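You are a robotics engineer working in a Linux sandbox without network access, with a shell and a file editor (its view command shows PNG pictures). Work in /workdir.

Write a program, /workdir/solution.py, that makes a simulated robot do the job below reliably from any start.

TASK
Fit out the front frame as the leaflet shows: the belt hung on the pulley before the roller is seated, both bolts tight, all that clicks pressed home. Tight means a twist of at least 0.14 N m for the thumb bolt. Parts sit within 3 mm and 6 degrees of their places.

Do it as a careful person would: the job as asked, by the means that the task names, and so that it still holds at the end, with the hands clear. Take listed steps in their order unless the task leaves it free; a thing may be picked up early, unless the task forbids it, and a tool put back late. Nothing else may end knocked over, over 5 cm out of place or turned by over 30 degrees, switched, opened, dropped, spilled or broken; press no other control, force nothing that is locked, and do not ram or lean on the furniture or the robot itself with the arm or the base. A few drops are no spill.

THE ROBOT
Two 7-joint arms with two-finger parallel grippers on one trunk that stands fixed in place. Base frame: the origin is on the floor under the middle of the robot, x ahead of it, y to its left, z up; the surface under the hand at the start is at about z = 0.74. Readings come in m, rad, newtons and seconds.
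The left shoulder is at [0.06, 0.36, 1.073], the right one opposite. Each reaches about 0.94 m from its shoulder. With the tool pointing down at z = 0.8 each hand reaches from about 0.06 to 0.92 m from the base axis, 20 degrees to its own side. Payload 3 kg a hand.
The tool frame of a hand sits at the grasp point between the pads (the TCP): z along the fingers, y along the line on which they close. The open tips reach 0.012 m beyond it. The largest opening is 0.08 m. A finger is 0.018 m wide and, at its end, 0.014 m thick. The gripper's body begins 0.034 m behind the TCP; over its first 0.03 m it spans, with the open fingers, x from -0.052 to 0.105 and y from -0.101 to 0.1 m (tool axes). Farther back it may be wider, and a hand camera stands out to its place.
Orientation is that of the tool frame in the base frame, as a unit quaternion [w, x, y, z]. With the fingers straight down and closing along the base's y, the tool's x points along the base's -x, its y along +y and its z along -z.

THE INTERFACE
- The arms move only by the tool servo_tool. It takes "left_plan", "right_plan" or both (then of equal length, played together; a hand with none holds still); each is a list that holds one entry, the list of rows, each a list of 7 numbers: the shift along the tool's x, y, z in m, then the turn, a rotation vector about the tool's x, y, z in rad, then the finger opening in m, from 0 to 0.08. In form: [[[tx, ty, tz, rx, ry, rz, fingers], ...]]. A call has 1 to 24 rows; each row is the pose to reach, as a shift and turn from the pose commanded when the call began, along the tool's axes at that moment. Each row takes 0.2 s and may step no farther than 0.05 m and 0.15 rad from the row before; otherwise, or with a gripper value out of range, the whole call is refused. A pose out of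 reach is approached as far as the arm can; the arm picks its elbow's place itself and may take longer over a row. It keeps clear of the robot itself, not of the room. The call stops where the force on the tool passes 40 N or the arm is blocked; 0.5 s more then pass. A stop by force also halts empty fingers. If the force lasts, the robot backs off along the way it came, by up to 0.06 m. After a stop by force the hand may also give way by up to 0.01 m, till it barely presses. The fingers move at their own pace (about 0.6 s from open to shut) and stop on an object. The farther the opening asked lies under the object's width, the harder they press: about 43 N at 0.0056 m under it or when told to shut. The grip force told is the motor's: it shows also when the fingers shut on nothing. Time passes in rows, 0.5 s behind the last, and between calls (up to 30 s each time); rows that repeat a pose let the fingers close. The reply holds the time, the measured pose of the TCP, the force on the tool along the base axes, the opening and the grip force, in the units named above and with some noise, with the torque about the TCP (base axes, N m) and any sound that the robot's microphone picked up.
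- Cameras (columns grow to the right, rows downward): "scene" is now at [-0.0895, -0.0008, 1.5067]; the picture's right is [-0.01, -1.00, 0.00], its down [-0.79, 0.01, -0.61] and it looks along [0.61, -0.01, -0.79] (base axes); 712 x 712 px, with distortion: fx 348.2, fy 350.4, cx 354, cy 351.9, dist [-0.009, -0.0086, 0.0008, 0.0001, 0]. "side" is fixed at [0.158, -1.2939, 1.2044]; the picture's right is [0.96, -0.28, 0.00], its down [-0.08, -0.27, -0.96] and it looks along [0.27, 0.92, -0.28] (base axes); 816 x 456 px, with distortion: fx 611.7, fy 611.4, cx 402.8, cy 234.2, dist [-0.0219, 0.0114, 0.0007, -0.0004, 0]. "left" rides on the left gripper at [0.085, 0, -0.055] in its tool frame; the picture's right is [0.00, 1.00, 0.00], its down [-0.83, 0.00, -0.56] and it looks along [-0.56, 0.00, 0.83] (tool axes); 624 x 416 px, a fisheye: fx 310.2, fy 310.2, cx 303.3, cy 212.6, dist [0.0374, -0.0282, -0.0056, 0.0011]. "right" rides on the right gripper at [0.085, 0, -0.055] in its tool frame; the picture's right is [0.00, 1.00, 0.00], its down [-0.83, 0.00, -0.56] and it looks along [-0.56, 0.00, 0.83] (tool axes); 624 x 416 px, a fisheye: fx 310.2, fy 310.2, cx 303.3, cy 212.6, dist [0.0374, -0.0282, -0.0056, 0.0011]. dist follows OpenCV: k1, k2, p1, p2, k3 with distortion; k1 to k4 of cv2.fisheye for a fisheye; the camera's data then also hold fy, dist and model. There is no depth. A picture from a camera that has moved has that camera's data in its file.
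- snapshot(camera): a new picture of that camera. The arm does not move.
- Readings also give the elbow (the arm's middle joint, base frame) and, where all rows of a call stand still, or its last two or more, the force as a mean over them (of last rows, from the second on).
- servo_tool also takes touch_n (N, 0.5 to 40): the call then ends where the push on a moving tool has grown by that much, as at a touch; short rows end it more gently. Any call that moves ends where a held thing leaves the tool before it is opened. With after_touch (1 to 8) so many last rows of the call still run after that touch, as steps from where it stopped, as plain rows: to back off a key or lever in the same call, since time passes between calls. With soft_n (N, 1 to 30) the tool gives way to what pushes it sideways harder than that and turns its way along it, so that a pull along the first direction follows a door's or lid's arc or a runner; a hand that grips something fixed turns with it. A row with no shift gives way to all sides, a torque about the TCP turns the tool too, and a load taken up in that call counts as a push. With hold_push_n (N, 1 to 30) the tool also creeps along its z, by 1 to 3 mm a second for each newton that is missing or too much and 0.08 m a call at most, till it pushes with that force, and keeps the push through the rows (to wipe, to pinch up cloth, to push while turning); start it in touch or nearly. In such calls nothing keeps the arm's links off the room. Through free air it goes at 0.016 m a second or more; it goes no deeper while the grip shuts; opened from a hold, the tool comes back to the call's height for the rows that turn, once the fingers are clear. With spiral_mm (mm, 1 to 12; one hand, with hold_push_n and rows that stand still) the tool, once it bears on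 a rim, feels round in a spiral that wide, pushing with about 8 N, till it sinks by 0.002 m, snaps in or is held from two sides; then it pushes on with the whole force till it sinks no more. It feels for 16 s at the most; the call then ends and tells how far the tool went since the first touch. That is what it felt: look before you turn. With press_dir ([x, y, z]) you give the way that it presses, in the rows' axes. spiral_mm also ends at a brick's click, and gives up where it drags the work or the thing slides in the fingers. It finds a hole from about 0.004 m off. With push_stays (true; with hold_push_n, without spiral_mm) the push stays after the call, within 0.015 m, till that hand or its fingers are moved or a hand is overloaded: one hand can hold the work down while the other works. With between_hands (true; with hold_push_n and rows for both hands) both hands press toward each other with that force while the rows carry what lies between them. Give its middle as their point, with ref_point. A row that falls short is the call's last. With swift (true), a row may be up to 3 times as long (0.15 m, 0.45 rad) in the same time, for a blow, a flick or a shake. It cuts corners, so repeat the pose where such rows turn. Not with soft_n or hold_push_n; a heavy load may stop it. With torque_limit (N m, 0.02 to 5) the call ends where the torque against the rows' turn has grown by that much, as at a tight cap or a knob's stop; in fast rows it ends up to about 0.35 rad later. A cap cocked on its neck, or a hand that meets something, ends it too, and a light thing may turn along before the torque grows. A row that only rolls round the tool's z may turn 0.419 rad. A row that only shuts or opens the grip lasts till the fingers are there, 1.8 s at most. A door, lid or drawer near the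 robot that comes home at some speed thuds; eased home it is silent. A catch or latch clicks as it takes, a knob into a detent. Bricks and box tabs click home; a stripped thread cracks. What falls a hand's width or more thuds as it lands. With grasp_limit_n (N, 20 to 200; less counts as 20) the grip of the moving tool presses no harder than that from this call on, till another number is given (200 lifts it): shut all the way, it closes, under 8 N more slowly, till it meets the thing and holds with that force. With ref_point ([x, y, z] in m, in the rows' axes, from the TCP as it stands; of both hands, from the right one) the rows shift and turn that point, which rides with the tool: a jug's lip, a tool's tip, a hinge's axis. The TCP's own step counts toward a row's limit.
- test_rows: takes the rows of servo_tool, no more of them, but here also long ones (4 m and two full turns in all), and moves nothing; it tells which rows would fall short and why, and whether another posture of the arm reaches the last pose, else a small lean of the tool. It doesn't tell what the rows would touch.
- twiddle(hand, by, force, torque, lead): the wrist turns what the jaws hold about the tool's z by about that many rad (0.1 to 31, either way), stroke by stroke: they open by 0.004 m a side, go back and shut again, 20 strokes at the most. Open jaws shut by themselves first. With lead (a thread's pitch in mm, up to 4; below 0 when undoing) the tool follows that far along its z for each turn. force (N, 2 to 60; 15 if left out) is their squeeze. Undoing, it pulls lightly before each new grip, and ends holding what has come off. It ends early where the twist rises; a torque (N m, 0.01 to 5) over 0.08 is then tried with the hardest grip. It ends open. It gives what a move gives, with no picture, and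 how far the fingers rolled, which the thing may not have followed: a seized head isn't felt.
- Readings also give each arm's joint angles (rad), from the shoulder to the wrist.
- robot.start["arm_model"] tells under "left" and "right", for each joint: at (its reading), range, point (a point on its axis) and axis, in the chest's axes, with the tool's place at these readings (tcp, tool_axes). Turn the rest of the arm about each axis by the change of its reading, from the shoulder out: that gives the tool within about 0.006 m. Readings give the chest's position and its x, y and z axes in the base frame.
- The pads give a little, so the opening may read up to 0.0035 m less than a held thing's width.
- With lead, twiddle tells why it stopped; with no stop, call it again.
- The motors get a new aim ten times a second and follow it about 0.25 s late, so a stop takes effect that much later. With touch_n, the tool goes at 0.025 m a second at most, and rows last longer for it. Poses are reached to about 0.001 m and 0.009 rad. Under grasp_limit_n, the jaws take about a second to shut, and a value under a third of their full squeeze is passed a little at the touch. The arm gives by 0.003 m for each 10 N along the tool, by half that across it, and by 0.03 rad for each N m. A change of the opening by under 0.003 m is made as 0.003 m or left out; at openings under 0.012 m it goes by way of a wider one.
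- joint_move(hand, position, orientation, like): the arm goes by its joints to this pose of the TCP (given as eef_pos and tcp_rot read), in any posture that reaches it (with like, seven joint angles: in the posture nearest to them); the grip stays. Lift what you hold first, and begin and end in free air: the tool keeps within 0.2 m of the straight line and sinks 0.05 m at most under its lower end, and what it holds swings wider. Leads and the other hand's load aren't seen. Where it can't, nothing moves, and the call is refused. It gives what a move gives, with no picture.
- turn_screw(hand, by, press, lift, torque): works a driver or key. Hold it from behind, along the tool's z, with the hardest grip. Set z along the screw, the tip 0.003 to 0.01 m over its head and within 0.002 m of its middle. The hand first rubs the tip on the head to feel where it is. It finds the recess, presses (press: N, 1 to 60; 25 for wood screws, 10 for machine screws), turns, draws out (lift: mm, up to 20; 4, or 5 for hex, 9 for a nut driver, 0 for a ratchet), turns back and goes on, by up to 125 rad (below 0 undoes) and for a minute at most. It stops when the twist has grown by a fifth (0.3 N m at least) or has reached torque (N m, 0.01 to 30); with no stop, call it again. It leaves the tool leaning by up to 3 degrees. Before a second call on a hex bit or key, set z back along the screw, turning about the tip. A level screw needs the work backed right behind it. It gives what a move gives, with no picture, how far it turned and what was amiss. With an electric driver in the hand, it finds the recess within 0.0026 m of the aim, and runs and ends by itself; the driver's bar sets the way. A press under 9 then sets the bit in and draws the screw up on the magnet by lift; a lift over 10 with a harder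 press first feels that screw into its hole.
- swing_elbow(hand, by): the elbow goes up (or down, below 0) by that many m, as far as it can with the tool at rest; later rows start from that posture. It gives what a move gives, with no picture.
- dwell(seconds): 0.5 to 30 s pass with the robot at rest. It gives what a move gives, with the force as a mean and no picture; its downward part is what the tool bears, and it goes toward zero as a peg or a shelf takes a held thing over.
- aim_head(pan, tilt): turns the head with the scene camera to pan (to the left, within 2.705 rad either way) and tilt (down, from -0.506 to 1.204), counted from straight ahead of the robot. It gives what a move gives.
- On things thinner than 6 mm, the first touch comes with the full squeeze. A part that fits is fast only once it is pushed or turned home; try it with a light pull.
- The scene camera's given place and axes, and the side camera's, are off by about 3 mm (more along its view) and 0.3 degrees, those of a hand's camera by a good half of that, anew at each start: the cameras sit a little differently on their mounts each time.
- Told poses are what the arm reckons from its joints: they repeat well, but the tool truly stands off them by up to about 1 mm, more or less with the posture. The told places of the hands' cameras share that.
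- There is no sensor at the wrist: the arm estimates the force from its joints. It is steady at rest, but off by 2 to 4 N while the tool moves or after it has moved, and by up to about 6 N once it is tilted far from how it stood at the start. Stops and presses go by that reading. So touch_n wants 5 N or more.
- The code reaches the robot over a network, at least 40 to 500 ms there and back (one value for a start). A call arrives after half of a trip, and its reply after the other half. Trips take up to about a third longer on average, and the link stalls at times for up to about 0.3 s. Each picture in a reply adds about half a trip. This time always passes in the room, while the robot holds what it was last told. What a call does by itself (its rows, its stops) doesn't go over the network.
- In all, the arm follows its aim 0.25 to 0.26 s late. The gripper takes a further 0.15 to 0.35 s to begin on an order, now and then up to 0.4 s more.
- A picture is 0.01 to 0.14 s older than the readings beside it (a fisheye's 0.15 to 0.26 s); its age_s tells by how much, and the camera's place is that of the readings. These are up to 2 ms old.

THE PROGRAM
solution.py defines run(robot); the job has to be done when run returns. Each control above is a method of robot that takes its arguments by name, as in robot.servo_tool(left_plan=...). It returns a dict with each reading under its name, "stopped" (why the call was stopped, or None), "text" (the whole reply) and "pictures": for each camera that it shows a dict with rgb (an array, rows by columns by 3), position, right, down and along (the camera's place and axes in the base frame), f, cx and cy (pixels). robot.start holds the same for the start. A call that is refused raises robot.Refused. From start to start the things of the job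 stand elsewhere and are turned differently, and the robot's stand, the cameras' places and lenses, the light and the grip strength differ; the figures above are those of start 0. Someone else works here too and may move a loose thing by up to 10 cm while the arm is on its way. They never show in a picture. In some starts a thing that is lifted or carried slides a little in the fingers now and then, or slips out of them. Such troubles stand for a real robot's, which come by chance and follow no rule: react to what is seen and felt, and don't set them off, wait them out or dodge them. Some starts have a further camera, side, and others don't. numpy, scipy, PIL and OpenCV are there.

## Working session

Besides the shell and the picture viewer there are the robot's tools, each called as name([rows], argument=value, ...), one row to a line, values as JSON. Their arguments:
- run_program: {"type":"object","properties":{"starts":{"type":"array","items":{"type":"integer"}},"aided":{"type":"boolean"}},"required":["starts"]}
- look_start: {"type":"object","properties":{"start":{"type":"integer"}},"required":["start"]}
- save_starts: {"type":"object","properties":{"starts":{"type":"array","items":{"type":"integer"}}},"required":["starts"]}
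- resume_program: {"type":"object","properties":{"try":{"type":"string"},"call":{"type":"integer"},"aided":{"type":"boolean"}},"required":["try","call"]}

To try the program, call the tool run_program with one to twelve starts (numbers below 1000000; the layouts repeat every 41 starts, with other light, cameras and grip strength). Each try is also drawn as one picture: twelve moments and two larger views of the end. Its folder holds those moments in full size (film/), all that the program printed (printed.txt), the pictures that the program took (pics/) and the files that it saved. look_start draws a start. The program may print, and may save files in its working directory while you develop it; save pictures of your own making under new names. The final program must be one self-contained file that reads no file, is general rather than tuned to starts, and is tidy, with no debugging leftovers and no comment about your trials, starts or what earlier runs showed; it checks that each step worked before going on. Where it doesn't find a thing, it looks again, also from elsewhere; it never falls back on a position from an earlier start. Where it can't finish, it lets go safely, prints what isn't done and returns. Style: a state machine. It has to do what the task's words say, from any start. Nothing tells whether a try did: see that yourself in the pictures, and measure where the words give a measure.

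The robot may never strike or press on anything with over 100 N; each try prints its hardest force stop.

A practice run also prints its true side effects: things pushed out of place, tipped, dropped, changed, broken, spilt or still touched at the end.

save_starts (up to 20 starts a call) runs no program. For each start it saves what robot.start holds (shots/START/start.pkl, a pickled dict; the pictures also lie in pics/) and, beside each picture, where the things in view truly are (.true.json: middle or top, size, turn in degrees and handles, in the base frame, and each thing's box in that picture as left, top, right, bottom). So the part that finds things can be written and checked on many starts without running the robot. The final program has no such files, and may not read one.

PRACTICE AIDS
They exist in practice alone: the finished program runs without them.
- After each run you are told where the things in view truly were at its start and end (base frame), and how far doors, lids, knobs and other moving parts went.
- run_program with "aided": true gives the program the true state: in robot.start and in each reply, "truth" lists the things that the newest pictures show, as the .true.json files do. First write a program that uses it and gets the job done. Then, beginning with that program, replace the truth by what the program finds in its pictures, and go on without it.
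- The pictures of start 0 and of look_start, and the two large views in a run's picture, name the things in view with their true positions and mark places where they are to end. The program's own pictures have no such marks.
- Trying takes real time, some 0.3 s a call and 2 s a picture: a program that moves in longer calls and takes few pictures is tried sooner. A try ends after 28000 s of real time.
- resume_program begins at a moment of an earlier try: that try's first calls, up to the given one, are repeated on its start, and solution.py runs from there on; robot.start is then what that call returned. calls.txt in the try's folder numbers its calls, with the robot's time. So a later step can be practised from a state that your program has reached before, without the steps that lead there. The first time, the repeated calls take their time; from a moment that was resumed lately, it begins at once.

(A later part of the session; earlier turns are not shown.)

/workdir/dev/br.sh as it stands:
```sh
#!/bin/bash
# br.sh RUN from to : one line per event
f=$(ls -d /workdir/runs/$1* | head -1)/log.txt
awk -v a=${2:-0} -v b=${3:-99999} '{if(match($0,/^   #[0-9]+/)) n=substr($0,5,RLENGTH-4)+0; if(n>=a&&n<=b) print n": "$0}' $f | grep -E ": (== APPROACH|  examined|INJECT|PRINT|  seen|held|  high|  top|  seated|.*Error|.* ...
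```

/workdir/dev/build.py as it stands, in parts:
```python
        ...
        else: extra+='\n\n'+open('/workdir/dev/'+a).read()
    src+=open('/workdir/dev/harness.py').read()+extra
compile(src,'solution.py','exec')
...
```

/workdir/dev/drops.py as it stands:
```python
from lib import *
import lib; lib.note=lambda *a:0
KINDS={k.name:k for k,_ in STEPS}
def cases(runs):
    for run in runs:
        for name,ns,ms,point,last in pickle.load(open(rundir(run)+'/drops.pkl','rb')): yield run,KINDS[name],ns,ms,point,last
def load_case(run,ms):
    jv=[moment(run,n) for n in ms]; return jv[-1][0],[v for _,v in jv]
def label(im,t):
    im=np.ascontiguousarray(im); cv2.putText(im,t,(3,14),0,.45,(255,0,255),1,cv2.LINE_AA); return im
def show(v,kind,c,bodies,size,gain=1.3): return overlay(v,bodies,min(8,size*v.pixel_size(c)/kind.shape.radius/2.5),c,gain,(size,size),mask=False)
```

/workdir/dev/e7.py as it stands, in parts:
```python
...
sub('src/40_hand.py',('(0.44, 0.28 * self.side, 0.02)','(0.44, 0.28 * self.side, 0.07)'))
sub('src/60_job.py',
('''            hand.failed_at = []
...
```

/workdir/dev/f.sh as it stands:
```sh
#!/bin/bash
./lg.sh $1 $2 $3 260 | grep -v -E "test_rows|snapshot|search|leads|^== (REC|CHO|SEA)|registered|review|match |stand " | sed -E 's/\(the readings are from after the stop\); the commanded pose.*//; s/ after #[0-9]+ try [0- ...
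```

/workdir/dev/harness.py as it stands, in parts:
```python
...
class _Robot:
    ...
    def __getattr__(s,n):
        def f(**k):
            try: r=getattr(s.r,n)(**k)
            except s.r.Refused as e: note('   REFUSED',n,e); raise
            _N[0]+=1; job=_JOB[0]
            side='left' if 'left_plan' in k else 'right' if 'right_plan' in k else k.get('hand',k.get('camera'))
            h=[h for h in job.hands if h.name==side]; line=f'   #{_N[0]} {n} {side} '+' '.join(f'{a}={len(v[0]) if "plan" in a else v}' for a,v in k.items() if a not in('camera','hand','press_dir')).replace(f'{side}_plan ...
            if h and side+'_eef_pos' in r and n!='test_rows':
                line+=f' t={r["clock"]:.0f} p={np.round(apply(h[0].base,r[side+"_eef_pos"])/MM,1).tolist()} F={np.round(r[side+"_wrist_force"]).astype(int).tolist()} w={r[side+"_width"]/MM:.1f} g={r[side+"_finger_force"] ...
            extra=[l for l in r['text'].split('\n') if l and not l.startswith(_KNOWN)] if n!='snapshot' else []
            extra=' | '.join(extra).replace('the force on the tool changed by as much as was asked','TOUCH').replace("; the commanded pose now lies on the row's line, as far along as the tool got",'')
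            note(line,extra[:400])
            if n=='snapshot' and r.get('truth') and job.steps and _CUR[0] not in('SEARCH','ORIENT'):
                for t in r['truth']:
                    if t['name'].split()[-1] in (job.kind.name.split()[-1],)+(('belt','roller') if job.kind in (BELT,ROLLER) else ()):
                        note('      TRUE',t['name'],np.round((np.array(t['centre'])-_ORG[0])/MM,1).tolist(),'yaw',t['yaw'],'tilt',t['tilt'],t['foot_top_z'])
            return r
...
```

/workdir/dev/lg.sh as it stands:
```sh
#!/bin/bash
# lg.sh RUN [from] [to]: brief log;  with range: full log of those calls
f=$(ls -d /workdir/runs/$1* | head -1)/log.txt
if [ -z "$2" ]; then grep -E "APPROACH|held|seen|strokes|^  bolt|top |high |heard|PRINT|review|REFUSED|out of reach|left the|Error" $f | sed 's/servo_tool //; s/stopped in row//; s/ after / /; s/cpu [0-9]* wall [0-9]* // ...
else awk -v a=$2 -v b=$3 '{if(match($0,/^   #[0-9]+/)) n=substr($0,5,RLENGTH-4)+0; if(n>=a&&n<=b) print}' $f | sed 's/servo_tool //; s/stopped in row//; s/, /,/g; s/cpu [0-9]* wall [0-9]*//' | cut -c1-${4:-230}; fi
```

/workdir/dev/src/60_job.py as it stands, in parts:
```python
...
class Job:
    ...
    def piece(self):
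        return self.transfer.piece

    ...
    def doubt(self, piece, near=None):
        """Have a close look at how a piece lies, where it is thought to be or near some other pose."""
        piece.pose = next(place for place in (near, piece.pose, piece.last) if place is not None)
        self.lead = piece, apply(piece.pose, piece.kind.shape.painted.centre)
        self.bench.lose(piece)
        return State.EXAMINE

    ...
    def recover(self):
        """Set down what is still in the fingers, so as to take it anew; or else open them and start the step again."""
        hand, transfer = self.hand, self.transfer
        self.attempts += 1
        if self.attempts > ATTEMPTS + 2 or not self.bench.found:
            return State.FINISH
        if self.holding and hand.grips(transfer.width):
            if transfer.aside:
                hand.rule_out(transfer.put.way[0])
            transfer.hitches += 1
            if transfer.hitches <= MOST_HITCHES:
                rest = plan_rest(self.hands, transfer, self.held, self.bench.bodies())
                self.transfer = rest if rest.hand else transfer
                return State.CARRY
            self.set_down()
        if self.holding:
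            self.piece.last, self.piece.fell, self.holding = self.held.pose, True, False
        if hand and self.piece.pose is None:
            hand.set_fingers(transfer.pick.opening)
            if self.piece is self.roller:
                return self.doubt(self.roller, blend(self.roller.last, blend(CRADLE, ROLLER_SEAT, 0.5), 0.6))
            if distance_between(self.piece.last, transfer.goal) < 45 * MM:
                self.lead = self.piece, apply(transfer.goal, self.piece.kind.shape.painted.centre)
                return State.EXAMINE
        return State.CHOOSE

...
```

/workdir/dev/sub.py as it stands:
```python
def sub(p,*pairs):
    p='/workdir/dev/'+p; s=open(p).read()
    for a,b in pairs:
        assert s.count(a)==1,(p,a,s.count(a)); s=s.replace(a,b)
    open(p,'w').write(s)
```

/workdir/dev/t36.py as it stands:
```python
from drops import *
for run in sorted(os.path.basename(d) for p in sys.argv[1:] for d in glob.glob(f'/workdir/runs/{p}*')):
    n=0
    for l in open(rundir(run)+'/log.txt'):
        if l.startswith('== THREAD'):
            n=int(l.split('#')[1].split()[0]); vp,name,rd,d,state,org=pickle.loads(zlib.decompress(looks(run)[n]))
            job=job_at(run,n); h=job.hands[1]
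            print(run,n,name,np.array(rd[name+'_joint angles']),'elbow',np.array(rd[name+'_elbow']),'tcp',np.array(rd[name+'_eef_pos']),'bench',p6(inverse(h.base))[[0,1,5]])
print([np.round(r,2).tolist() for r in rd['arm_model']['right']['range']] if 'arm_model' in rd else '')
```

resume_program(try="032_start22", call=371, aided=true)

```text
start 22: the program ran to its end; ended at 1514 s after 143 calls; force stops 0; side effects: none; picture: runs/034_start22/film.png
truly, at the start (base frame, m): drive roller middle [0.313, -0.015, 0.813], turned -90.0 degrees; ribbed belt middle [0.346, -0.372, 0.744], turned -93.0 degrees; frame wheel middle [0.44, 0.39, 0.769], turned -90.0 degrees; motor pad middle [0.734, 0.28, 0.749], turned -114.0 degrees; frame wheel middle [0.44, -0.42, 0.769], turned -90.0 degrees; motor pad middle [0.707, -0.367, 0.749], turned -129.0 degrees; finned power module middle [0.299, 0.373, 0.755], turned -82.0 degrees; capacitor middle [0.365, 0.401, 0.758], turned -81.0 degrees; cord grommet middle [0.379, 0.245, 0.751], turned 0.0 degrees; wheel hood middle [0.469, 0.312, 0.754], turned -109.0 degrees; deck cushion middle [0.642, 0.221, 0.747], turned -64.0 degrees; corner bumper middle [0.663, 0.29, 0.75], turned -119.0 degrees; thumb bolt middle [0.525, 0.39, 0.763], turned -90.0 degrees; wheel hood middle [0.475, -0.302, 0.754], turned -86.0 degrees; deck cushion middle [0.543, -0.293, 0.747], turned -60.0 degrees; corner bumper middle [0.643, -0.321, 0.75], turned -66.0 degrees
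truly, at the end (base frame, m): drive roller middle [0.44, -0.015, 0.814], turned -90.0 degrees; ribbed belt middle [0.44, -0.178, 0.8], turned 0.0 degrees; motor pad middle [0.548, -0.124, 0.783], turned -100.0 degrees; frame wheel middle [0.541, -0.256, 0.785], turned -90.0 degrees; motor pad middle [0.548, -0.055, 0.783], turned -130.0 degrees; finned power module middle [0.542, 0.116, 0.789], turned -90.0 degrees; capacitor middle [0.542, 0.016, 0.792], turned 174.0 degrees; cord grommet middle [0.6, -0.015, 0.809], turned -89.0 degrees; wheel hood middle [0.54, 0.226, 0.804], turned -90.0 degrees; deck cushion middle [0.642, 0.221, 0.747], turned -64.0 degrees; corner bumper middle [0.663, 0.29, 0.75], turned -119.0 degrees; thumb bolt middle [0.44, 0.195, 0.816], turned -119.0 degrees; wheel hood middle [0.54, -0.256, 0.804], turned -90.0 degrees; deck cushion middle [0.543, -0.293, 0.747], turned -60.0 degrees; corner bumper middle [0.643, -0.321, 0.75], turned -66.0 degrees; thumb bolt middle [0.44, -0.225, 0.816], turned -120.0 degrees
[373] belt, inspect: the arm fell short
[514] stopped as set
calls 514 clock 1513.7 wall 343 cpu 26
```

```bash
cd /workdir/dev; head -14 /workdir/runs/034_start22/log.txt | cut -c1-250; grep joint_move /workdir/runs/034_start22/log.txt | cut -c1-200; cat > tw.sh <<'EOF'
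#!/bin/bash
for f in /workdir/runs/$1*/log.txt; do grep -E "twist|== TIGHTEN" $f | awk '/twist/{printf "%d ",$2*100;next}{printf "| "}END{print ""}'; done
EOF
chmod +x tw.sh; ./tw.sh 034
```

```text
== INSPECT belt after #371 try 2 cpu 1 wall 0
   #372 servo_tool left rows=6 t=1001 p=[-0.4, 654.9, 403.1] F=[0, 0, 0] w=70.4 g=0 
   #373 servo_tool right rows=11 t=1003 p=[-138.0, -219.1, 131.1] F=[-2, -2, 2] w=79.7 g=0 right hand out of reach, approached as far as the arm can: row 2 (row 2: the arm would meet the robot's body; short by 0.004 m and 0.052 rad)
PRINT belt, inspect: the arm fell short
== RECOVER belt after #373 try 2 cpu 1 wall 2
== CHOOSE belt after #373 try 3 cpu 1 wall 2
  belt off [0. 0. 0.] 0.00
== ADVANCE belt after #373 try 4 cpu 1 wall 2
== CHOOSE roller after #373 try 0 cpu 1 wall 2
   #374 servo_tool right rows=18 t=1007 p=[2.6, -626.4, 400.3] F=[0, -1, 2] w=79.7 g=0 
   #375 joint_move right position=[0.5003046615101174, -0.6397805836717846, 1.142358317233554] like=[-0.199, -0.101, -0.358, 2.124, -0.038, 1.112, -0.539] orientation=[-0.0005573315698221065, -0.00040557532913836, 0.9999997260204905, 0.00026990575718
   #376 test_rows right rows=11 every row is in reach
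== APPROACH roller after #376 try 1 cpu 1 wall 8 | right cost 1.35 piece [-187.0, 0.2, 73.0, 0.0, 0.0, 0.0] hold [-0.0, -22.0, 3.0, 0.0, -0.0, 90.0] open 54.00 way 2 
   #377 servo_tool right rows=20 t=1017 p=[-187.4, -171.3, 143.1] F=[1, -1, 3] w=79.7 g=0 
   #375 joint_move right position=[0.5003046615101174, -0.6397805836717846, 1.142358317233554] like=[-0.199, -0.101, -0.358, 2.124, -0.038, 1.112, -0.539] orientation=[-0.0005573315698221065, -0.00040
| 3 1 3 -6 0 4 6 -3 5 3 -3 4 16 9 28 | 0 0 3 -5 0 -3 3 0 -1 -3 -2 2 23 21 26 
```

```bash
cd /workdir/dev; cat > e8.py <<'EOF'
from sub import sub
sub('src/60_job.py',
('''        if hand and self.piece.pose is None:
''','''        if hand and self.piece.pose is not None:
            return self.doubt(self.piece)
        if hand:
'''))
sub('harness.py',("a not in('camera','hand','press_dir')","a not in('camera','hand','press_dir','position','like','orientation')"))
EOF
python e8.py; python build.py GO_ON=1
```

```text
2517 lines
```

run_program(starts=[29,30,31,33,34,35,36,37], aided=true)

```text
start 29: the program ran to its end; ended at 2329 s after 781 calls; force stops 3, the hardest at 40 N; side effects: none; picture: runs/035_start29/film.png
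truly, at the start (base frame, m): drive roller middle [0.313, -0.015, 0.813], turned -90.0 degrees; ribbed belt middle [0.309, -0.385, 0.744], turned -82.0 degrees; frame wheel middle [0.44, 0.39, 0.769], turned -90.0 degrees; motor pad middle [0.609, 0.357, 0.749], turned -79.0 degrees; frame wheel middle [0.44, -0.42, 0.769], turned -90.0 degrees; motor pad middle [0.596, -0.321, 0.749], turned -67.0 degrees; finned power module middle [0.297, 0.357, 0.755], turned -95.0 degrees; capacitor middle [0.384, 0.339, 0.758], turned -100.0 degrees; cord grommet middle [0.315, 0.18, 0.751], turned 21.0 degrees; wheel hood middle [0.447, 0.268, 0.754], turned -119.0 degrees; deck cushion middle [0.66, 0.266, 0.747], turned -85.0 degrees; corner bumper middle [0.603, 0.266, 0.75], turned -108.0 degrees; thumb bolt middle [0.525, 0.39, 0.763], turned -90.0 degrees; wheel hood middle [0.434, -0.314, 0.754], turned -97.0 degrees; deck cushion middle [0.514, -0.347, 0.747], turned -117.0 degrees; corner bumper middle [0.698, -0.28, 0.75], turned -128.0 degrees
truly, at the end (base frame, m): drive roller middle [0.44, -0.015, 0.814], turned -90.0 degrees; ribbed belt middle [0.44, -0.179, 0.8], turned -1.0 degrees; frame wheel middle [0.54, 0.226, 0.785], turned -91.0 degrees; motor pad middle [0.548, -0.124, 0.783], turned -63.0 degrees; frame wheel middle [0.541, -0.256, 0.785], turned -90.0 degrees; motor pad middle [0.548, -0.055, 0.783], turned -127.0 degrees; finned power module middle [0.542, 0.116, 0.789], turned -90.0 degrees; capacitor middle [0.542, 0.015, 0.792], turned -176.0 degrees; cord grommet middle [0.6, -0.015, 0.809], turned 90.0 degrees; wheel hood middle [0.54, 0.226, 0.804], turned -90.0 degrees; deck cushion middle [0.398, 0.195, 0.817], turned -73.0 degrees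; corner bumper middle [0.6, 0.183, 0.82], turned -152.0 degrees; thumb bolt middle [0.44, 0.195, 0.816], turned -120.0 degrees; wheel hood middle [0.54, -0.256, 0.804], turned -91.0 degrees; deck cushion middle [0.398, -0.225, 0.817], turned -131.0 degrees; corner bumper middle [0.6, -0.213, 0.82], turned -98.0 degrees
[372] belt, release: stopped in row 7 (right hand): the arm was blocked (hand on something outside); the commanded pose is now the measured one
[374] belt, examine: stopped in row 1 (right hand): the arm was blocked (hand on something outside); the commanded pose is now the measured one
[377] belt, examine: stopped in row 1 (right hand): the arm was blocked (arm near the robot's body); the commanded pose is now the measured one
[380] belt, examine: stopped in row 1 (right hand): the arm was blocked (arm near the robot's body); the commanded pose is now the measured one
[383] belt, examine: stopped in row 1 (right hand): the arm was blocked (arm near the robot's body); the commanded pose is now the measured one
[386] belt, examine: stopped in row 1 (right hand): the arm was blocked (arm near the robot's body); the commanded pose is now the measured one
[389] belt, examine: stopped in row 1 (right hand): the arm was blocked (arm near the robot's body); the commanded pose is now the measured one
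[392] belt, examine: stopped in row 1 (right hand): the arm was blocked (arm near the robot's body); the commanded pose is now the measured one
[395] belt, examine: stopped in row 1 (right hand): the arm was blocked (arm near the robot's body); the commanded pose is now the measured one
[398] belt, examine: stopped in row 1 (right hand): the arm was blocked (arm near the robot's body); the commanded pose is now the measured one
[439] belt, release: the arm did not arrive
[780] All parts are fitted.
calls 781 clock 2329.2 wall 2329 cpu 367

start 30: the program ran to its end; ended at 2416 s after 966 calls; force stops 2, the hardest at 40 N; side effects: none; picture: runs/035_start30/film.png
truly, at the start (base frame, m): drive roller middle [0.313, -0.015, 0.813], turned -90.0 degrees; ribbed belt middle [0.328, -0.424, 0.744], turned -93.0 degrees; frame wheel middle [0.44, 0.39, 0.769], turned -90.0 degrees; motor pad middle [0.623, 0.392, 0.749], turned -56.0 degrees; frame wheel middle [0.44, -0.42, 0.769], turned -90.0 degrees; motor pad middle [0.712, -0.382, 0.749], turned -118.0 degrees; finned power module middle [0.281, 0.353, 0.755], turned -87.0 degrees; capacitor middle [0.349, 0.336, 0.758], turned -92.0 degrees; cord grommet middle [0.378, 0.282, 0.751], turned 13.0 degrees; wheel hood middle [0.465, 0.275, 0.754], turned -116.0 degrees; deck cushion middle [0.571, 0.334, 0.747], turned -73.0 degrees; corner bumper middle [0.607, 0.287, 0.75], turned -91.0 degrees; thumb bolt middle [0.525, 0.39, 0.763], turned -90.0 degrees; wheel hood middle [0.437, -0.311, 0.754], turned -66.0 degrees; deck cushion middle [0.534, -0.342, 0.747], turned -119.0 degrees; corner bumper middle [0.587, -0.365, 0.75], turned -92.0 degrees
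truly, at the end (base frame, m): drive roller middle [0.44, -0.015, 0.814], turned -90.0 degrees; ribbed belt middle [0.441, -0.178, 0.8], turned 0.0 degrees; frame wheel middle [0.541, 0.225, 0.785], turned -90.0 degrees; motor pad middle [0.548, -0.124, 0.783], turned -56.0 degrees; frame wheel middle [0.54, -0.256, 0.785], turned -90.0 degrees; motor pad middle [0.548, -0.055, 0.783], turned -135.0 degrees; finned power module middle [0.542, 0.116, 0.789], turned -89.0 degrees; capacitor middle [0.542, 0.015, 0.792], turned -92.0 degrees; cord grommet middle [0.6, -0.015, 0.809], turned 90.0 degrees; wheel hood middle [0.54, 0.226, 0.804], turned -90.0 degrees; deck cushion middle [0.398, 0.195, 0.817], turned -42.0 degrees; corner bumper middle [0.6, 0.183, 0.82], turned -147.0 degrees; thumb bolt middle [0.44, -0.225, 0.816], turned -146.0 degrees; wheel hood middle [0.54, -0.256, 0.804], turned -90.0 degrees; deck cushion middle [0.398, -0.225, 0.817], turned -180.0 degrees; corner bumper middle [0.6, -0.213, 0.82], turned -107.0 degrees
[171] switch, grasp: the hand met something on its way down
[405] thumb bolt, carry: stopped in row 4 (right hand): the held thing left the tool; the commanded pose is now the measured one
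[910] SKIPPED thumb bolt
[965] All parts are fitted.
calls 966 clock 2416.4 wall 2503 cpu 450

start 31: the program ran to its end; ended at 2493 s after 1134 calls; force stops 0; side effects: none; picture: runs/035_start31/film.png
truly, at the start (base frame, m): drive roller middle [0.313, -0.015, 0.813], turned -90.0 degrees; ribbed belt middle [0.333, -0.374, 0.744], turned -92.0 degrees; frame wheel middle [0.44, 0.39, 0.769], turned -90.0 degrees; motor pad middle [0.728, 0.381, 0.749], turned -88.0 degrees; frame wheel middle [0.44, -0.42, 0.769], turned -90.0 degrees; motor pad middle [0.63, -0.426, 0.749], turned -83.0 degrees; finned power module middle [0.305, 0.349, 0.755], turned -90.0 degrees; capacitor middle [0.371, 0.402, 0.758], turned -87.0 degrees; cord grommet middle [0.348, 0.236, 0.751], turned -20.0 degrees; wheel hood middle [0.445, 0.292, 0.754], turned -99.0 degrees; deck cushion middle [0.526, 0.335, 0.747], turned -107.0 degrees; corner bumper middle [0.671, 0.295, 0.75], turned -88.0 degrees; thumb bolt middle [0.525, 0.39, 0.763], turned -90.0 degrees; wheel hood middle [0.46, -0.305, 0.754], turned -49.0 degrees; deck cushion middle [0.584, -0.352, 0.747], turned -107.0 degrees; corner bumper middle [0.678, -0.3, 0.75], turned -77.0 degrees
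truly, at the end (base frame, m): drive roller middle [0.44, -0.015, 0.814], turned -90.0 degrees; ribbed belt middle [0.44, -0.178, 0.8], turned 1.0 degrees; frame wheel middle [0.539, 0.226, 0.785], turned -90.0 degrees; motor pad middle [0.548, -0.125, 0.783], turned -87.0 degrees; frame wheel middle [0.541, -0.256, 0.785], turned -90.0 degrees; motor pad middle [0.548, -0.055, 0.783], turned -84.0 degrees; finned power module middle [0.542, 0.116, 0.789], turned -90.0 degrees; capacitor middle [0.542, 0.015, 0.792], turned 167.0 degrees; cord grommet middle [0.6, -0.015, 0.809], turned 90.0 degrees; wheel hood middle [0.54, 0.226, 0.804], turned -90.0 degrees; deck cushion middle [0.526, 0.335, 0.747], turned -107.0 degrees; corner bumper middle [0.671, 0.295, 0.75], turned -88.0 degrees; thumb bolt middle [0.44, -0.225, 0.816], turned -62.0 degrees; wheel hood middle [0.54, -0.256, 0.804], turned -90.0 degrees; corner bumper middle [0.678, -0.3, 0.75], turned -77.0 degrees; thumb bolt middle [0.525, -0.419, 0.763], turned -86.0 degrees
[179] switch, carry: stopped in row 12 (right hand): the held thing left the tool; the commanded pose is now the measured one
[394] thumb bolt, carry: stopped in row 5 (right hand): the held thing left the tool; the commanded pose is now the measured one
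[1083] thumb bolt: no way to take it
[1134] stopped as set
calls 1134 clock 2492.3 wall 2733 cpu 486

start 33: the program ran to its end; ended at 2344 s after 734 calls; force stops 1, the hardest at 40 N; side effects: none; picture: runs/035_start33/film.png
truly, at the start (base frame, m): drive roller middle [0.513, -0.015, 0.813], turned -90.0 degrees; ribbed belt middle [0.53, -0.397, 0.744], turned -74.0 degrees; frame wheel middle [0.64, 0.39, 0.769], turned -90.0 degrees; motor pad middle [0.917, 0.335, 0.749], turned -115.0 degrees; frame wheel middle [0.64, -0.42, 0.769], turned -90.0 degrees; motor pad middle [0.826, -0.437, 0.749], turned -70.0 degrees; finned power module middle [0.493, 0.351, 0.755], turned -96.0 degrees; capacitor middle [0.578, 0.371, 0.758], turned -113.0 degrees; cord grommet middle [0.537, 0.186, 0.751], turned 29.0 degrees; wheel hood middle [0.651, 0.288, 0.754], turned -103.0 degrees; deck cushion middle [0.782, 0.254, 0.747], turned -89.0 degrees; corner bumper middle [0.908, 0.266, 0.75], turned -82.0 degrees; thumb bolt middle [0.725, 0.39, 0.763], turned -90.0 degrees; wheel hood middle [0.644, -0.305, 0.754], turned -89.0 degrees; deck cushion middle [0.794, -0.328, 0.747], turned -94.0 degrees; corner bumper middle [0.904, -0.333, 0.75], turned -90.0 degrees
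truly, at the end (base frame, m): drive roller middle [0.64, -0.015, 0.814], turned -90.0 degrees; ribbed belt middle [0.64, -0.178, 0.8], turned 0.0 degrees; frame wheel middle [0.74, 0.226, 0.785], turned -90.0 degrees; motor pad middle [0.748, -0.125, 0.783], turned -131.0 degrees; frame wheel middle [0.741, -0.256, 0.785], turned -90.0 degrees; motor pad middle [0.748, -0.055, 0.783], turned -53.0 degrees; finned power module middle [0.742, 0.116, 0.789], turned -90.0 degrees; capacitor middle [0.742, 0.016, 0.792], turned -143.0 degrees; cord grommet middle [0.8, -0.015, 0.809], turned 90.0 degrees; wheel hood middle [0.74, 0.226, 0.804], turned -90.0 degrees; deck cushion middle [0.598, 0.195, 0.817], turned 35.0 degrees; corner bumper middle [0.8, 0.183, 0.82], turned -36.0 degrees; thumb bolt middle [0.64, 0.195, 0.816], turned -119.0 degrees; wheel hood middle [0.74, -0.256, 0.804], turned -89.0 degrees; deck cushion middle [0.598, -0.225, 0.817], turned -138.0 degrees; corner bumper middle [0.8, -0.213, 0.82], turned -56.0 degrees
[148] breaker: no way to take it
[162] breaker: no way to take it
[178] breaker: no way to take it
[214] breaker, carry: it has left the fingers
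[664] cushion, carry: it has slid too far in the fingers
[733] All parts are fitted.
calls 734 clock 2343.8 wall 2424 cpu 355

start 34: the program ran to its end; ended at 1581 s after 537 calls; force stops 1, the hardest at 40 N; side effects: none; picture: runs/035_start34/film.png
truly, at the start (base frame, m): drive roller middle [0.413, -0.015, 0.813], turned -90.0 degrees; ribbed belt middle [0.432, -0.389, 0.744], turned -80.0 degrees; frame wheel middle [0.54, 0.39, 0.769], turned -90.0 degrees; motor pad middle [0.797, 0.331, 0.749], turned -86.0 degrees; frame wheel middle [0.54, -0.42, 0.769], turned -90.0 degrees; motor pad middle [0.744, -0.455, 0.749], turned -119.0 degrees; finned power module middle [0.41, 0.351, 0.755], turned -78.0 degrees; capacitor middle [0.481, 0.398, 0.758], turned -110.0 degrees; cord grommet middle [0.489, 0.338, 0.751], turned 4.0 degrees; wheel hood middle [0.557, 0.269, 0.754], turned -113.0 degrees; deck cushion middle [0.71, 0.336, 0.747], turned -115.0 degrees; corner bumper middle [0.765, 0.217, 0.75], turned -73.0 degrees; thumb bolt middle [0.625, 0.39, 0.763], turned -90.0 degrees; wheel hood middle [0.55, -0.292, 0.754], turned -96.0 degrees; deck cushion middle [0.73, -0.29, 0.747], turned -63.0 degrees; corner bumper middle [0.687, -0.361, 0.75], turned -73.0 degrees
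truly, at the end (base frame, m): drive roller middle [0.54, -0.015, 0.814], turned -90.0 degrees; ribbed belt middle [0.541, -0.178, 0.8], turned -1.0 degrees; frame wheel middle [0.639, 0.226, 0.785], turned -90.0 degrees; motor pad middle [0.647, -0.055, 0.783], turned -56.0 degrees; frame wheel middle [0.64, -0.256, 0.785], turned -90.0 degrees; motor pad middle [0.648, -0.125, 0.783], turned -159.0 degrees; finned power module middle [0.642, 0.116, 0.789], turned -90.0 degrees; capacitor middle [0.642, 0.015, 0.792], turned -169.0 degrees; cord grommet middle [0.7, -0.014, 0.809], turned 90.0 degrees; wheel hood middle [0.64, 0.226, 0.804], turned -90.0 degrees; deck cushion middle [0.498, 0.195, 0.817], turned -139.0 degrees; corner bumper middle [0.7, 0.183, 0.82], turned -86.0 degrees; thumb bolt middle [0.54, 0.195, 0.816], turned -119.0 degrees; wheel hood middle [0.64, -0.256, 0.804], turned -90.0 degrees; deck cushion middle [0.498, -0.225, 0.817], turned 176.0 degrees; corner bumper middle [0.7, -0.213, 0.82], turned -102.0 degrees
[69] motor pad, lower: stopped in row 11 (right hand): the held thing left the tool; the commanded pose is now the measured one
[156] breaker, release: stopped in row 3 (left hand): the held thing left the tool; the commanded pose is now the measured one
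[536] All parts are fitted.
calls 537 clock 1580.5 wall 1603 cpu 151

start 35: the program ran to its end; ended at 1484 s after 515 calls; force stops 7, the hardest at 40 N; side effects: none; picture: runs/035_start35/film.png
truly, at the start (base frame, m): drive roller middle [0.313, -0.015, 0.813], turned -90.0 degrees; ribbed belt middle [0.32, -0.393, 0.744], turned -91.0 degrees; frame wheel middle [0.44, 0.39, 0.769], turned -90.0 degrees; motor pad middle [0.697, 0.39, 0.749], turned -69.0 degrees; frame wheel middle [0.44, -0.42, 0.769], turned -90.0 degrees; motor pad middle [0.621, -0.341, 0.749], turned -109.0 degrees; finned power module middle [0.284, 0.351, 0.755], turned -83.0 degrees; capacitor middle [0.373, 0.368, 0.758], turned -74.0 degrees; cord grommet middle [0.347, 0.227, 0.751], turned 6.0 degrees; wheel hood middle [0.441, 0.303, 0.754], turned -99.0 degrees; deck cushion middle [0.535, 0.332, 0.747], turned -64.0 degrees; corner bumper middle [0.598, 0.262, 0.75], turned -120.0 degrees; thumb bolt middle [0.525, 0.39, 0.763], turned -90.0 degrees; wheel hood middle [0.453, -0.296, 0.754], turned -66.0 degrees; deck cushion middle [0.449, -0.364, 0.747], turned -90.0 degrees; corner bumper middle [0.683, -0.24, 0.75], turned -95.0 degrees
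truly, at the end (base frame, m): drive roller middle [0.441, -0.015, 0.814], turned -90.0 degrees; ribbed belt middle [0.441, -0.178, 0.8], turned 1.0 degrees; frame wheel middle [0.54, 0.226, 0.785], turned -90.0 degrees; motor pad middle [0.548, -0.124, 0.783], turned -69.0 degrees; frame wheel middle [0.541, -0.256, 0.785], turned -90.0 degrees; motor pad middle [0.548, -0.055, 0.783], turned -155.0 degrees; finned power module middle [0.542, 0.117, 0.789], turned -90.0 degrees; capacitor middle [0.542, 0.015, 0.792], turned -134.0 degrees; cord grommet middle [0.6, -0.015, 0.809], turned -90.0 degrees; wheel hood middle [0.54, 0.226, 0.804], turned -90.0 degrees; deck cushion middle [0.398, 0.195, 0.817], turned -123.0 degrees; corner bumper middle [0.6, 0.183, 0.82], turned 56.0 degrees; thumb bolt middle [0.44, 0.195, 0.816], turned -119.0 degrees; wheel hood middle [0.54, -0.256, 0.804], turned -90.0 degrees; deck cushion middle [0.398, -0.225, 0.817], turned -106.0 degrees; corner bumper middle [0.6, -0.213, 0.82], turned 172.0 degrees
[461] cushion, lower: stopped in row 16 (left hand): the held thing left the tool; the commanded pose is now the measured one
[514] All parts are fitted.
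calls 515 clock 1483.6 wall 1611 cpu 157

start 36: the program ran to its end; ended at 1739 s after 596 calls; force stops 1, the hardest at 40 N; side effects: none; picture: runs/035_start36/film.png
truly, at the start (base frame, m): drive roller middle [0.313, -0.015, 0.813], turned -90.0 degrees; ribbed belt middle [0.333, -0.4, 0.744], turned -90.0 degrees; frame wheel middle [0.44, 0.39, 0.769], turned -90.0 degrees; motor pad middle [0.642, 0.348, 0.749], turned -59.0 degrees; frame wheel middle [0.44, -0.42, 0.769], turned -90.0 degrees; motor pad middle [0.659, -0.318, 0.749], turned -65.0 degrees; finned power module middle [0.305, 0.349, 0.755], turned -109.0 degrees; capacitor middle [0.38, 0.403, 0.758], turned -87.0 degrees; cord grommet middle [0.464, 0.26, 0.751], turned -8.0 degrees; wheel hood middle [0.467, 0.327, 0.754], turned -69.0 degrees; deck cushion middle [0.535, 0.25, 0.747], turned -92.0 degrees; corner bumper middle [0.675, 0.276, 0.75], turned -113.0 degrees; thumb bolt middle [0.525, 0.39, 0.763], turned -90.0 degrees; wheel hood middle [0.47, -0.327, 0.754], turned -79.0 degrees; deck cushion middle [0.595, -0.349, 0.747], turned -66.0 degrees; corner bumper middle [0.603, -0.278, 0.75], turned -62.0 degrees
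truly, at the end (base frame, m): drive roller middle [0.44, -0.015, 0.814], turned -90.0 degrees; ribbed belt middle [0.44, -0.178, 0.8], turned 0.0 degrees; frame wheel middle [0.54, 0.226, 0.785], turned -90.0 degrees; motor pad middle [0.548, -0.124, 0.783], turned -62.0 degrees; frame wheel middle [0.54, -0.256, 0.785], turned -90.0 degrees; motor pad middle [0.548, -0.055, 0.783], turned -124.0 degrees; finned power module middle [0.542, 0.116, 0.789], turned -90.0 degrees; capacitor middle [0.541, 0.015, 0.792], turned -132.0 degrees; cord grommet middle [0.6, -0.014, 0.809], turned 90.0 degrees; wheel hood middle [0.54, 0.226, 0.804], turned -90.0 degrees; deck cushion middle [0.398, 0.195, 0.817], turned 28.0 degrees; corner bumper middle [0.6, 0.183, 0.82], turned -145.0 degrees; thumb bolt middle [0.44, 0.195, 0.816], turned -120.0 degrees; wheel hood middle [0.54, -0.256, 0.804], turned -90.0 degrees; deck cushion middle [0.398, -0.225, 0.817], turned -112.0 degrees; corner bumper middle [0.6, -0.213, 0.82], turned -123.0 degrees
[324] belt, release: stopped in row 7 (right hand): the arm was blocked (arm near the robot's body); the commanded pose is now the measured one
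[326] belt, examine: stopped in row 2 (right hand): the arm was blocked (arm near the robot's body); the commanded pose is now the measured one
[595] All parts are fitted.
calls 596 clock 1738.6 wall 1934 cpu 280

start 37: the program ran to its end; ended at 3208 s after 1001 calls; force stops 1, the hardest at 40 N; side effects: none; picture: runs/035_start37/film.png
truly, at the start (base frame, m): drive roller middle [0.313, -0.015, 0.813], turned -90.0 degrees; ribbed belt middle [0.348, -0.427, 0.744], turned -88.0 degrees; frame wheel middle [0.44, 0.39, 0.769], turned -90.0 degrees; motor pad middle [0.703, 0.313, 0.749], turned -85.0 degrees; frame wheel middle [0.44, -0.42, 0.769], turned -90.0 degrees; motor pad middle [0.676, -0.353, 0.749], turned -90.0 degrees; finned power module middle [0.3, 0.37, 0.755], turned -86.0 degrees; capacitor middle [0.37, 0.385, 0.758], turned -100.0 degrees; cord grommet middle [0.329, 0.178, 0.751], turned 0.0 degrees; wheel hood middle [0.473, 0.28, 0.754], turned -100.0 degrees; deck cushion middle [0.608, 0.276, 0.747], turned -59.0 degrees; corner bumper middle [0.632, 0.334, 0.75], turned -72.0 degrees; thumb bolt middle [0.525, 0.39, 0.763], turned -90.0 degrees; wheel hood middle [0.43, -0.337, 0.754], turned -100.0 degrees; deck cushion middle [0.545, -0.354, 0.747], turned -108.0 degrees; corner bumper middle [0.612, -0.317, 0.75], turned -110.0 degrees
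truly, at the end (base frame, m): drive roller middle [0.44, -0.015, 0.814], turned -90.0 degrees; ribbed belt middle [0.44, -0.178, 0.8], turned 0.0 degrees; frame wheel middle [0.539, 0.226, 0.785], turned -90.0 degrees; motor pad middle [0.548, -0.125, 0.783], turned -101.0 degrees; frame wheel middle [0.541, -0.256, 0.785], turned -90.0 degrees; motor pad middle [0.548, -0.055, 0.783], turned -91.0 degrees; finned power module middle [0.542, 0.115, 0.789], turned -90.0 degrees; capacitor middle [0.542, 0.014, 0.792], turned -145.0 degrees; cord grommet middle [0.6, -0.015, 0.809], turned -90.0 degrees; wheel hood middle [0.473, 0.28, 0.754], turned -100.0 degrees; deck cushion middle [0.398, 0.195, 0.817], turned -86.0 degrees; corner bumper middle [0.6, 0.183, 0.82], turned -102.0 degrees; thumb bolt middle [0.44, 0.195, 0.816], turned -119.0 degrees; wheel hood middle [0.54, -0.256, 0.804], turned -90.0 degrees; deck cushion middle [0.398, -0.225, 0.817], turned -138.0 degrees; corner bumper middle [0.6, -0.213, 0.82], turned -157.0 degrees
[190] cord grommet, grasp: the fingers closed to 2 mm
[367] hood: no way to take it
[446] hood, grasp: the fingers closed to 0 mm
[525] hood, grasp: the fingers closed to 0 mm
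[569] hood: no way to take it
[633] hood, grasp: the fingers closed to 0 mm
[705] hood, grasp: the fingers closed to 0 mm
[764] SKIPPED hood
[1000] Not done: hood
calls 1001 clock 3207.6 wall 3213 cpu 614
```

```bash
cd /workdir/dev; OMP_NUM_THREADS=1 python t36.py 035; ./f.sh 035_start29 366 378 170; ./f.sh 035_start29 396 404 170; ./f.sh 035_start29 430 440 170;  ./f.sh 035_start36 321 330 170
```

```text
035_start29 367 right [-1.75  0.93  1.15  2.93 -0.63  0.34 -1.66] elbow [ 0.09 -0.64  1.23] tcp [ 0.36 -0.27  0.82] bench [499.92 -15.06   0.04]
035_start30 329 right [-2.36 -0.08  2.37  2.85  1.35  0.88 -2.98] elbow [ 0.16 -0.34  1.38] tcp [ 0.35 -0.27  0.82] bench [499.5  -15.24  -0.06]
035_start31 311 right [-0.16  0.06  0.16  2.85  1.32  0.81 -2.96] elbow [ 0.16 -0.36  1.38] tcp [ 0.36 -0.27  0.82] bench [499.86 -14.53   0.  ]
035_start33 446 right [-0.68  0.52  0.67  2.29  0.81  0.69 -2.52] elbow [ 0.26 -0.45  1.32] tcp [ 0.56 -0.27  0.82] bench [700.46 -16.29  -0.08]
035_start34 305 right [-0.61  0.28  0.59  2.58  1.09  0.73 -2.77] elbow [ 0.21 -0.41  1.36] tcp [ 0.46 -0.27  0.83] bench [600.21 -15.36  -0.01]
035_start35 257 right [-0.41  0.06  0.42  2.85  1.3   0.81 -2.95] elbow [ 0.16 -0.37  1.38] tcp [ 0.36 -0.27  0.83] bench [499.97 -14.92   0.05]
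035_start36 320 right [-1.97  1.39  1.08  2.85 -1.26  0.75 -1.26] elbow [ 0.   -0.68  1.09] tcp [ 0.35 -0.27  0.82] bench [499.44 -14.2    0.03]
035_start37 774 right [ 0.22  0.06 -0.23  2.85  1.31  0.84 -2.96] elbow [ 0.16 -0.36  1.38] tcp [ 0.35 -0.27  0.83] bench [499.74 -15.87  -0.02]
[[-2.86, 2.86], [-1.73, 1.73], [-2.86, 2.86], [0.1, 3.04], [-2.86, 2.86], [-0.58, 3.12], [-3.65, 2.08]]
#366 right r5 p=[-144.7,-254.9,84] F=[1,1,-2] w=2.4 g=39 
TRUE drive roller [-187,0,73] yaw -90 tilt 1
TRUE ribbed belt [-192,-252,77] yaw 11 tilt 89
held 1.07 [0.1,-0.1,0.4] 1.60 [2.9,-4,-0.1] 1.60 [2.9,-4,-0.1]
== THREAD belt 
#368 right r24 tn8 p=[-142.5,-200.4,82.4] F=[0,0,-1] w=2.4 g=38 
#369 right r24 tn8 p=[-129.4,-171.3,79.3] F=[-2,0,0] w=2.4 g=38 
#370 right r3 tn8 p=[-128.2,-170.5,78.8] F=[-1,0,0] w=2.4 g=38 
== RELEASE belt 
#371 right r6 p=[-128.3,-170.5,78.9] F=[-2,0,0] w=8.9 g=0 
#372 right r13 p=[-132.5,-188.8,96.7] F=[-1,1,-1] w=8.9 g=1  7: the arm was blocked (hand on something outside); the commanded pose is now the measured one
PRINT belt,release:  7: the arm was blocked (hand on something outside); the commanded pose is now the measured one
== EXAMINE belt 
#374 right r16 p=[-125.2,-192.4,97.4] F=[10,-6,3] w=47.8 g=0  1: the arm was blocked (hand on something outside); the commanded pose is now the measured one
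PRINT belt,examine:  1: the arm was blocked (hand on something outside); the commanded pose is now the measured one
#375 right r6 p=[-131.6,-188.4,96.4] F=[0,0,-1] w=19.7 g=0 
== EXAMINE belt 
#377 right r17 p=[-131.6,-188.4,96.4] F=[1,0,-1] w=65.6 g=5  1: the arm was blocked (arm near the robot's body); the commanded pose is now the measured one
PRINT belt,examine:  1: the arm was blocked (arm near the robot's body); the commanded pose is now the measured one
#378 right r6 p=[-131.3,-188.7,96] F=[0,0,-1] w=20.5 g=0 
== EXAMINE belt 

#396 right r6 p=[-131.5,-189.8,96.4] F=[-1,1,-1] w=20 g=0 
== EXAMINE belt 
#398 right r16 p=[-131.5,-189.9,96.4] F=[-1,1,-1] w=58.1 g=4  1: the arm was blocked (arm near the robot's body); the commanded pose is now the measured one
PRINT belt,examine:  1: the arm was blocked (arm near the robot's body); the commanded pose is now the measured one
#399 right r6 p=[-131.5,-189.5,96.8] F=[0,1,0] w=19.7 g=0 
== EXAMINE belt 
#401 right r16 p=[-175.7,-169.3,186.5] F=[-1,0,-2] w=79.9 g=0 
TRUE drive roller [-155,-3,77] yaw -110 tilt 1
TRUE ribbed belt [-211,-156,65] yaw -20 tilt 89
#404 right r20 p=[-138.5,-133.7,175.8] F=[-2,-1,0] w=79.9 g=0 

#430 left r12 p=[-246.4,-130.6,155.8] F=[2,-2,0] w=79.9 g=0 
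TRUE drive roller [-155,-3,77] yaw -110 tilt 1
TRUE ribbed belt [-211,-156,65] yaw -20 tilt 89
examined belt [-211.4,-155.2,62.8,87.2,54.6,-88.7] centre [-213. -159.   63.] tilt 89.17 1.37 0.98
belt off [-26.5   3.4   3.9] 26.12
== APPROACH belt  | left cost 3.59 piece [-211.4,-155.2,62.8,87.2,54.6,-88.7] hold [-16.7,-51.2,4.7,-69.3,-69.3,69.3] open 24 way 2 
#433 left r6 p=[-259.2,-136.8,150.6] F=[2,-1,0] w=79.9 g=0 
TRUE drive roller [-155,-3,77] yaw -110 tilt 1
TRUE ribbed belt [-211,-156,65] yaw -20 tilt 89
seen [-0,0.9,-3.1,-4.7,0,0.1] 1.53 0.70
== GRASP belt 
#435 left r20 tn8 p=[-259,-138.9,80.8] F=[1,-2,2] w=23.5 g=0 
#436 left r6 p=[-259,-138.9,80.9] F=[1,-2,2] w=8.4 g=38 
== REHANG belt 
#437 left r24 tn16 p=[-249.3,-138.3,83.8] F=[-1,-2,0] w=8.4 g=38  12: TOUCH
== RELEASE belt 
#438 left r6 p=[-250,-139.7,83.7] F=[-3,-2,2] w=18.1 g=0 
#439 left r10 p=[-247.3,-139.1,154.1] F=[1,-2,1] w=18.4 g=0 
PRINT belt,release: the arm did not arrive
== EXAMINE belt 

#321 right r24 tn8 p=[-140,-205.2,81.9] F=[0,0,1] w=2.6 g=31 
#322 right r24 tn8 p=[-127.1,-177.5,78] F=[1,2,1] w=2.6 g=31 
== RELEASE belt 
#323 right r6 p=[-127.2,-177.6,78.1] F=[0,1,1] w=9.1 g=1 
#324 right r13 p=[-128.6,-193.3,92.9] F=[1,1,1] w=8.8 g=0  7: the arm was blocked (arm near the robot's body); the commanded pose is now the measured one
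PRINT belt,release:  7: the arm was blocked (arm near the robot's body); the commanded pose is now the measured one
== EXAMINE belt 
#326 right r17 p=[-124.6,-194.6,94.7] F=[13,-2,2] w=65 g=0  2: the arm was blocked (arm near the robot's body); the commanded pose is now the measured one
PRINT belt,examine:  2: the arm was blocked (arm near the robot's body); the commanded pose is now the measured one
#327 right r6 p=[-129,-192.9,93] F=[2,2,0] w=20.3 g=0 
== EXAMINE belt 
#329 right r17 p=[-178.1,-167.6,185.9] F=[1,0,0] w=79.6 g=0 
TRUE drive roller [-187,1,74] yaw -90 tilt 3
TRUE ribbed belt [-188,-157,63] yaw 2 tilt 94
```

```bash
cd /workdir/dev; ./br.sh 035_start30 395 700 170; ./br.sh 035_start31 385 640 170 | head -30; grep -E "hood" /workdir/runs/035_start37/log.txt | grep -E "match|examined|review|== APPROACH" | sed -E 's/, /,/g; s/\.0\b//g' | cut -c1-130 | head -24
```

```text
398: examined belt [ -60. -163. 60.] tilt 89.81 1.47 0.70
399: > thumb bolt try 1 | right cost 0.48 [24.2,-405,2.7] hold [0,0,41,0,0,0] open 36.00 way 2  seen [0.5,0.3,0,0,0,0] 2.05 0.86;
405: PRINT thumb bolt,carry: stopped in row 4 (right hand): the held thing left the tool; the commanded pose is now the measured one
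425: examined thumb bolt [ 77. -460. 13.] tilt 106.53 -0.54 1.00
440: examined thumb bolt [ 217. -114. 27.] tilt 134.15 0.37 1.00
454: examined thumb bolt [ 126. -119. 29.] tilt 4.03 0.47 0.90
470: examined thumb bolt [ 358. -465. 24.] tilt 153.97 -0.02 1.00
485: examined thumb bolt [-265. -308. 22.] tilt 151.12 0.16 1.00
501: examined thumb bolt [-133. -460. 13.] tilt 104.55 0.46 1.00
514: examined thumb bolt [ 324. -445. 12.] tilt 53.61 0.48 1.00
533: examined thumb bolt [-175. -464. 27.] tilt 105.46 0.39 1.00
549: > thumb bolt try 4 | left cost 0.01 [25.3,405.3,2.7] hold [0,0,41,0,0,0] open 36.00 way 2  seen [-0.3,-0.3,0,0,0,0] 1.74 0.86; held 0.03 [-0.2,0,-0.2] 1.36 [1,6.2,0.
632: examined thumb bolt [-235. -380. 14.] tilt 45.99 0.11 1.00
649: examined thumb bolt [ 133. -137. 36.] tilt 36.10 0.47 0.96
662: examined thumb bolt [132. 116. 21.] tilt 22.60 0.51 0.89
676: examined thumb bolt [-214. -488. 23.] tilt 30.50 0.50 1.00
693: examined thumb bolt [ 277. -484. 20.] tilt 22.16 0.15 1.00


388: examined belt [ -60. -163. 60.] tilt 89.87 1.47 0.72
389: > thumb bolt try 1 | right cost 0.48 [24.3,-404.7,2.7] hold [0,0,41,0,0,0] open 36.00 way 2  seen [0.5,-0.2,0,0,0,0] 2.00 0.86;
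394: PRINT thumb bolt,carry: stopped in row 5 (right hand): the held thing left the tool; the commanded pose is now the measured one
413: examined thumb bolt [ 231. -126. 24.] tilt 134.43 0.46 0.97
432: examined thumb bolt [-247. 375. 11.] tilt 58.59 0.44 1.00
446: examined thumb bolt [ 341. -445. 8.] tilt 86.28 0.25 0.98
461: examined thumb bolt [-196. -488. 8.] tilt 71.06 0.58 1.00
475: examined thumb bolt [130. 138. 27.] tilt 133.59 0.51 1.00
489: examined thumb bolt [-154. -486. 3.] tilt 74.08 -0.64 0.89
502: examined thumb bolt [ 132. -124. 20.] tilt 18.95 0.70 0.90
522: examined thumb bolt [-252. -469. 16.] tilt 46.41 0.71 1.00
547: examined thumb bolt [-281. -107. 5.] tilt 51.88 0.55 1.00
548: > thumb bolt try 4 | left cost 0.64 [25.6,405.1,2.7] hold [0,0,41,0,0,0] open 36.00 way 2  seen [-0.7,0.2,0.1,0,0,0] 1.94 0.85; held 1.73 [0,0.2,-0.7] 1.81 [-1.1,1.1
626: examined thumb bolt [130. 113. 27.] tilt 152.59 0.44 1.00

  match hood [-70.2,-322,-0.1,-0,-0,170.1] 1.74 1.00 True
  match hood [109.6,87.1,0,-0,-0,66] 1.16 0.43 True
  match hood [114.5,-169,-0,0,0,79.6] 1.10 0.61 False
  match hood [-24.6,308.8,-0.1,-0,0,169.2] 0.83 1.00 False
== APPROACH hood after #351 try 1 cpu 203 wall 1243 | right cost 0.94 piece [-70.2,-322,-0.1,-0,-0,170.1] hold [-0,-0,21,0,-0,90] 
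  examined hood [112.2,105.1,0.9,0.8,4.7,85.9] centre [113. 106.  15.] tilt 4.35 0.33 0.52
  examined hood [113.1,85.2,0,0,0,88.5] centre [113.  85.  14.] tilt 0.00 0.70 0.62
  examined hood [113.1,164.8,0,0,-0,90.8] centre [113. 165.  14.] tilt 0.00 0.96 0.62
== APPROACH hood after #441 try 5 cpu 296 wall 1606 | left cost 12.59 piece [113.1,164.8,0,0,-0,90.8] hold [0,19.1,27.5,-11.8,11.8
  examined hood [52,240.9,10.3,31,1.5,-174.5] centre [ 47. 241.  23.] tilt 20.19 0.17 0.65
  examined hood [113.6,162,0,-0,0,91.3] centre [114. 162.  14.] tilt 0.00 0.91 0.63
== APPROACH hood after #520 try 8 cpu 365 wall 1845 | left cost 16.53 piece [113.6,162,0,-0,0,91.3] hold [0,19.1,27.5,-11.8,11.8,8
  examined hood [112.6,164.3,-0,0,-0,93.1] centre [113. 164.  14.] tilt 0.00 0.99 0.62
  examined hood [113.2,139.5,0,0,0,84.8] centre [113. 140.  14.] tilt 0.00 0.34 0.55
  examined hood [111.6,161.1,-0,-0,-0,94.9] centre [112. 161.  14.] tilt 0.00 0.96 0.62
== APPROACH hood after #628 try 15 cpu 445 wall 2163 | left cost 19.20 piece [111.6,161.1,-0,-0,-0,94.9] hold [0,21.5,36.2,-11.8,1
  examined hood [38.9,250.5,13.3,-11.1,28.7,-176.1] centre [ 41. 246.  27.] tilt 19.82 0.16 0.74
  examined hood [112.5,165.2,0,0,-0,95.9] centre [113. 165.  14.] tilt 0.00 0.90 0.62
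== APPROACH hood after #699 try 18 cpu 508 wall 2355 | left cost 23.07 piece [112.5,165.2,0,0,-0,95.9] hold [0,19.9,30.4,-11.8,11.
  examined hood [55.6,243.4,15.2,-36.2,-3.8,170] centre [ 50. 243.  28.] tilt 24.15 0.09 0.76
  examined hood [112.7,160.7,-0,0,0,93.1] centre [113. 161.  14.] tilt 0.00 0.94 0.63
```

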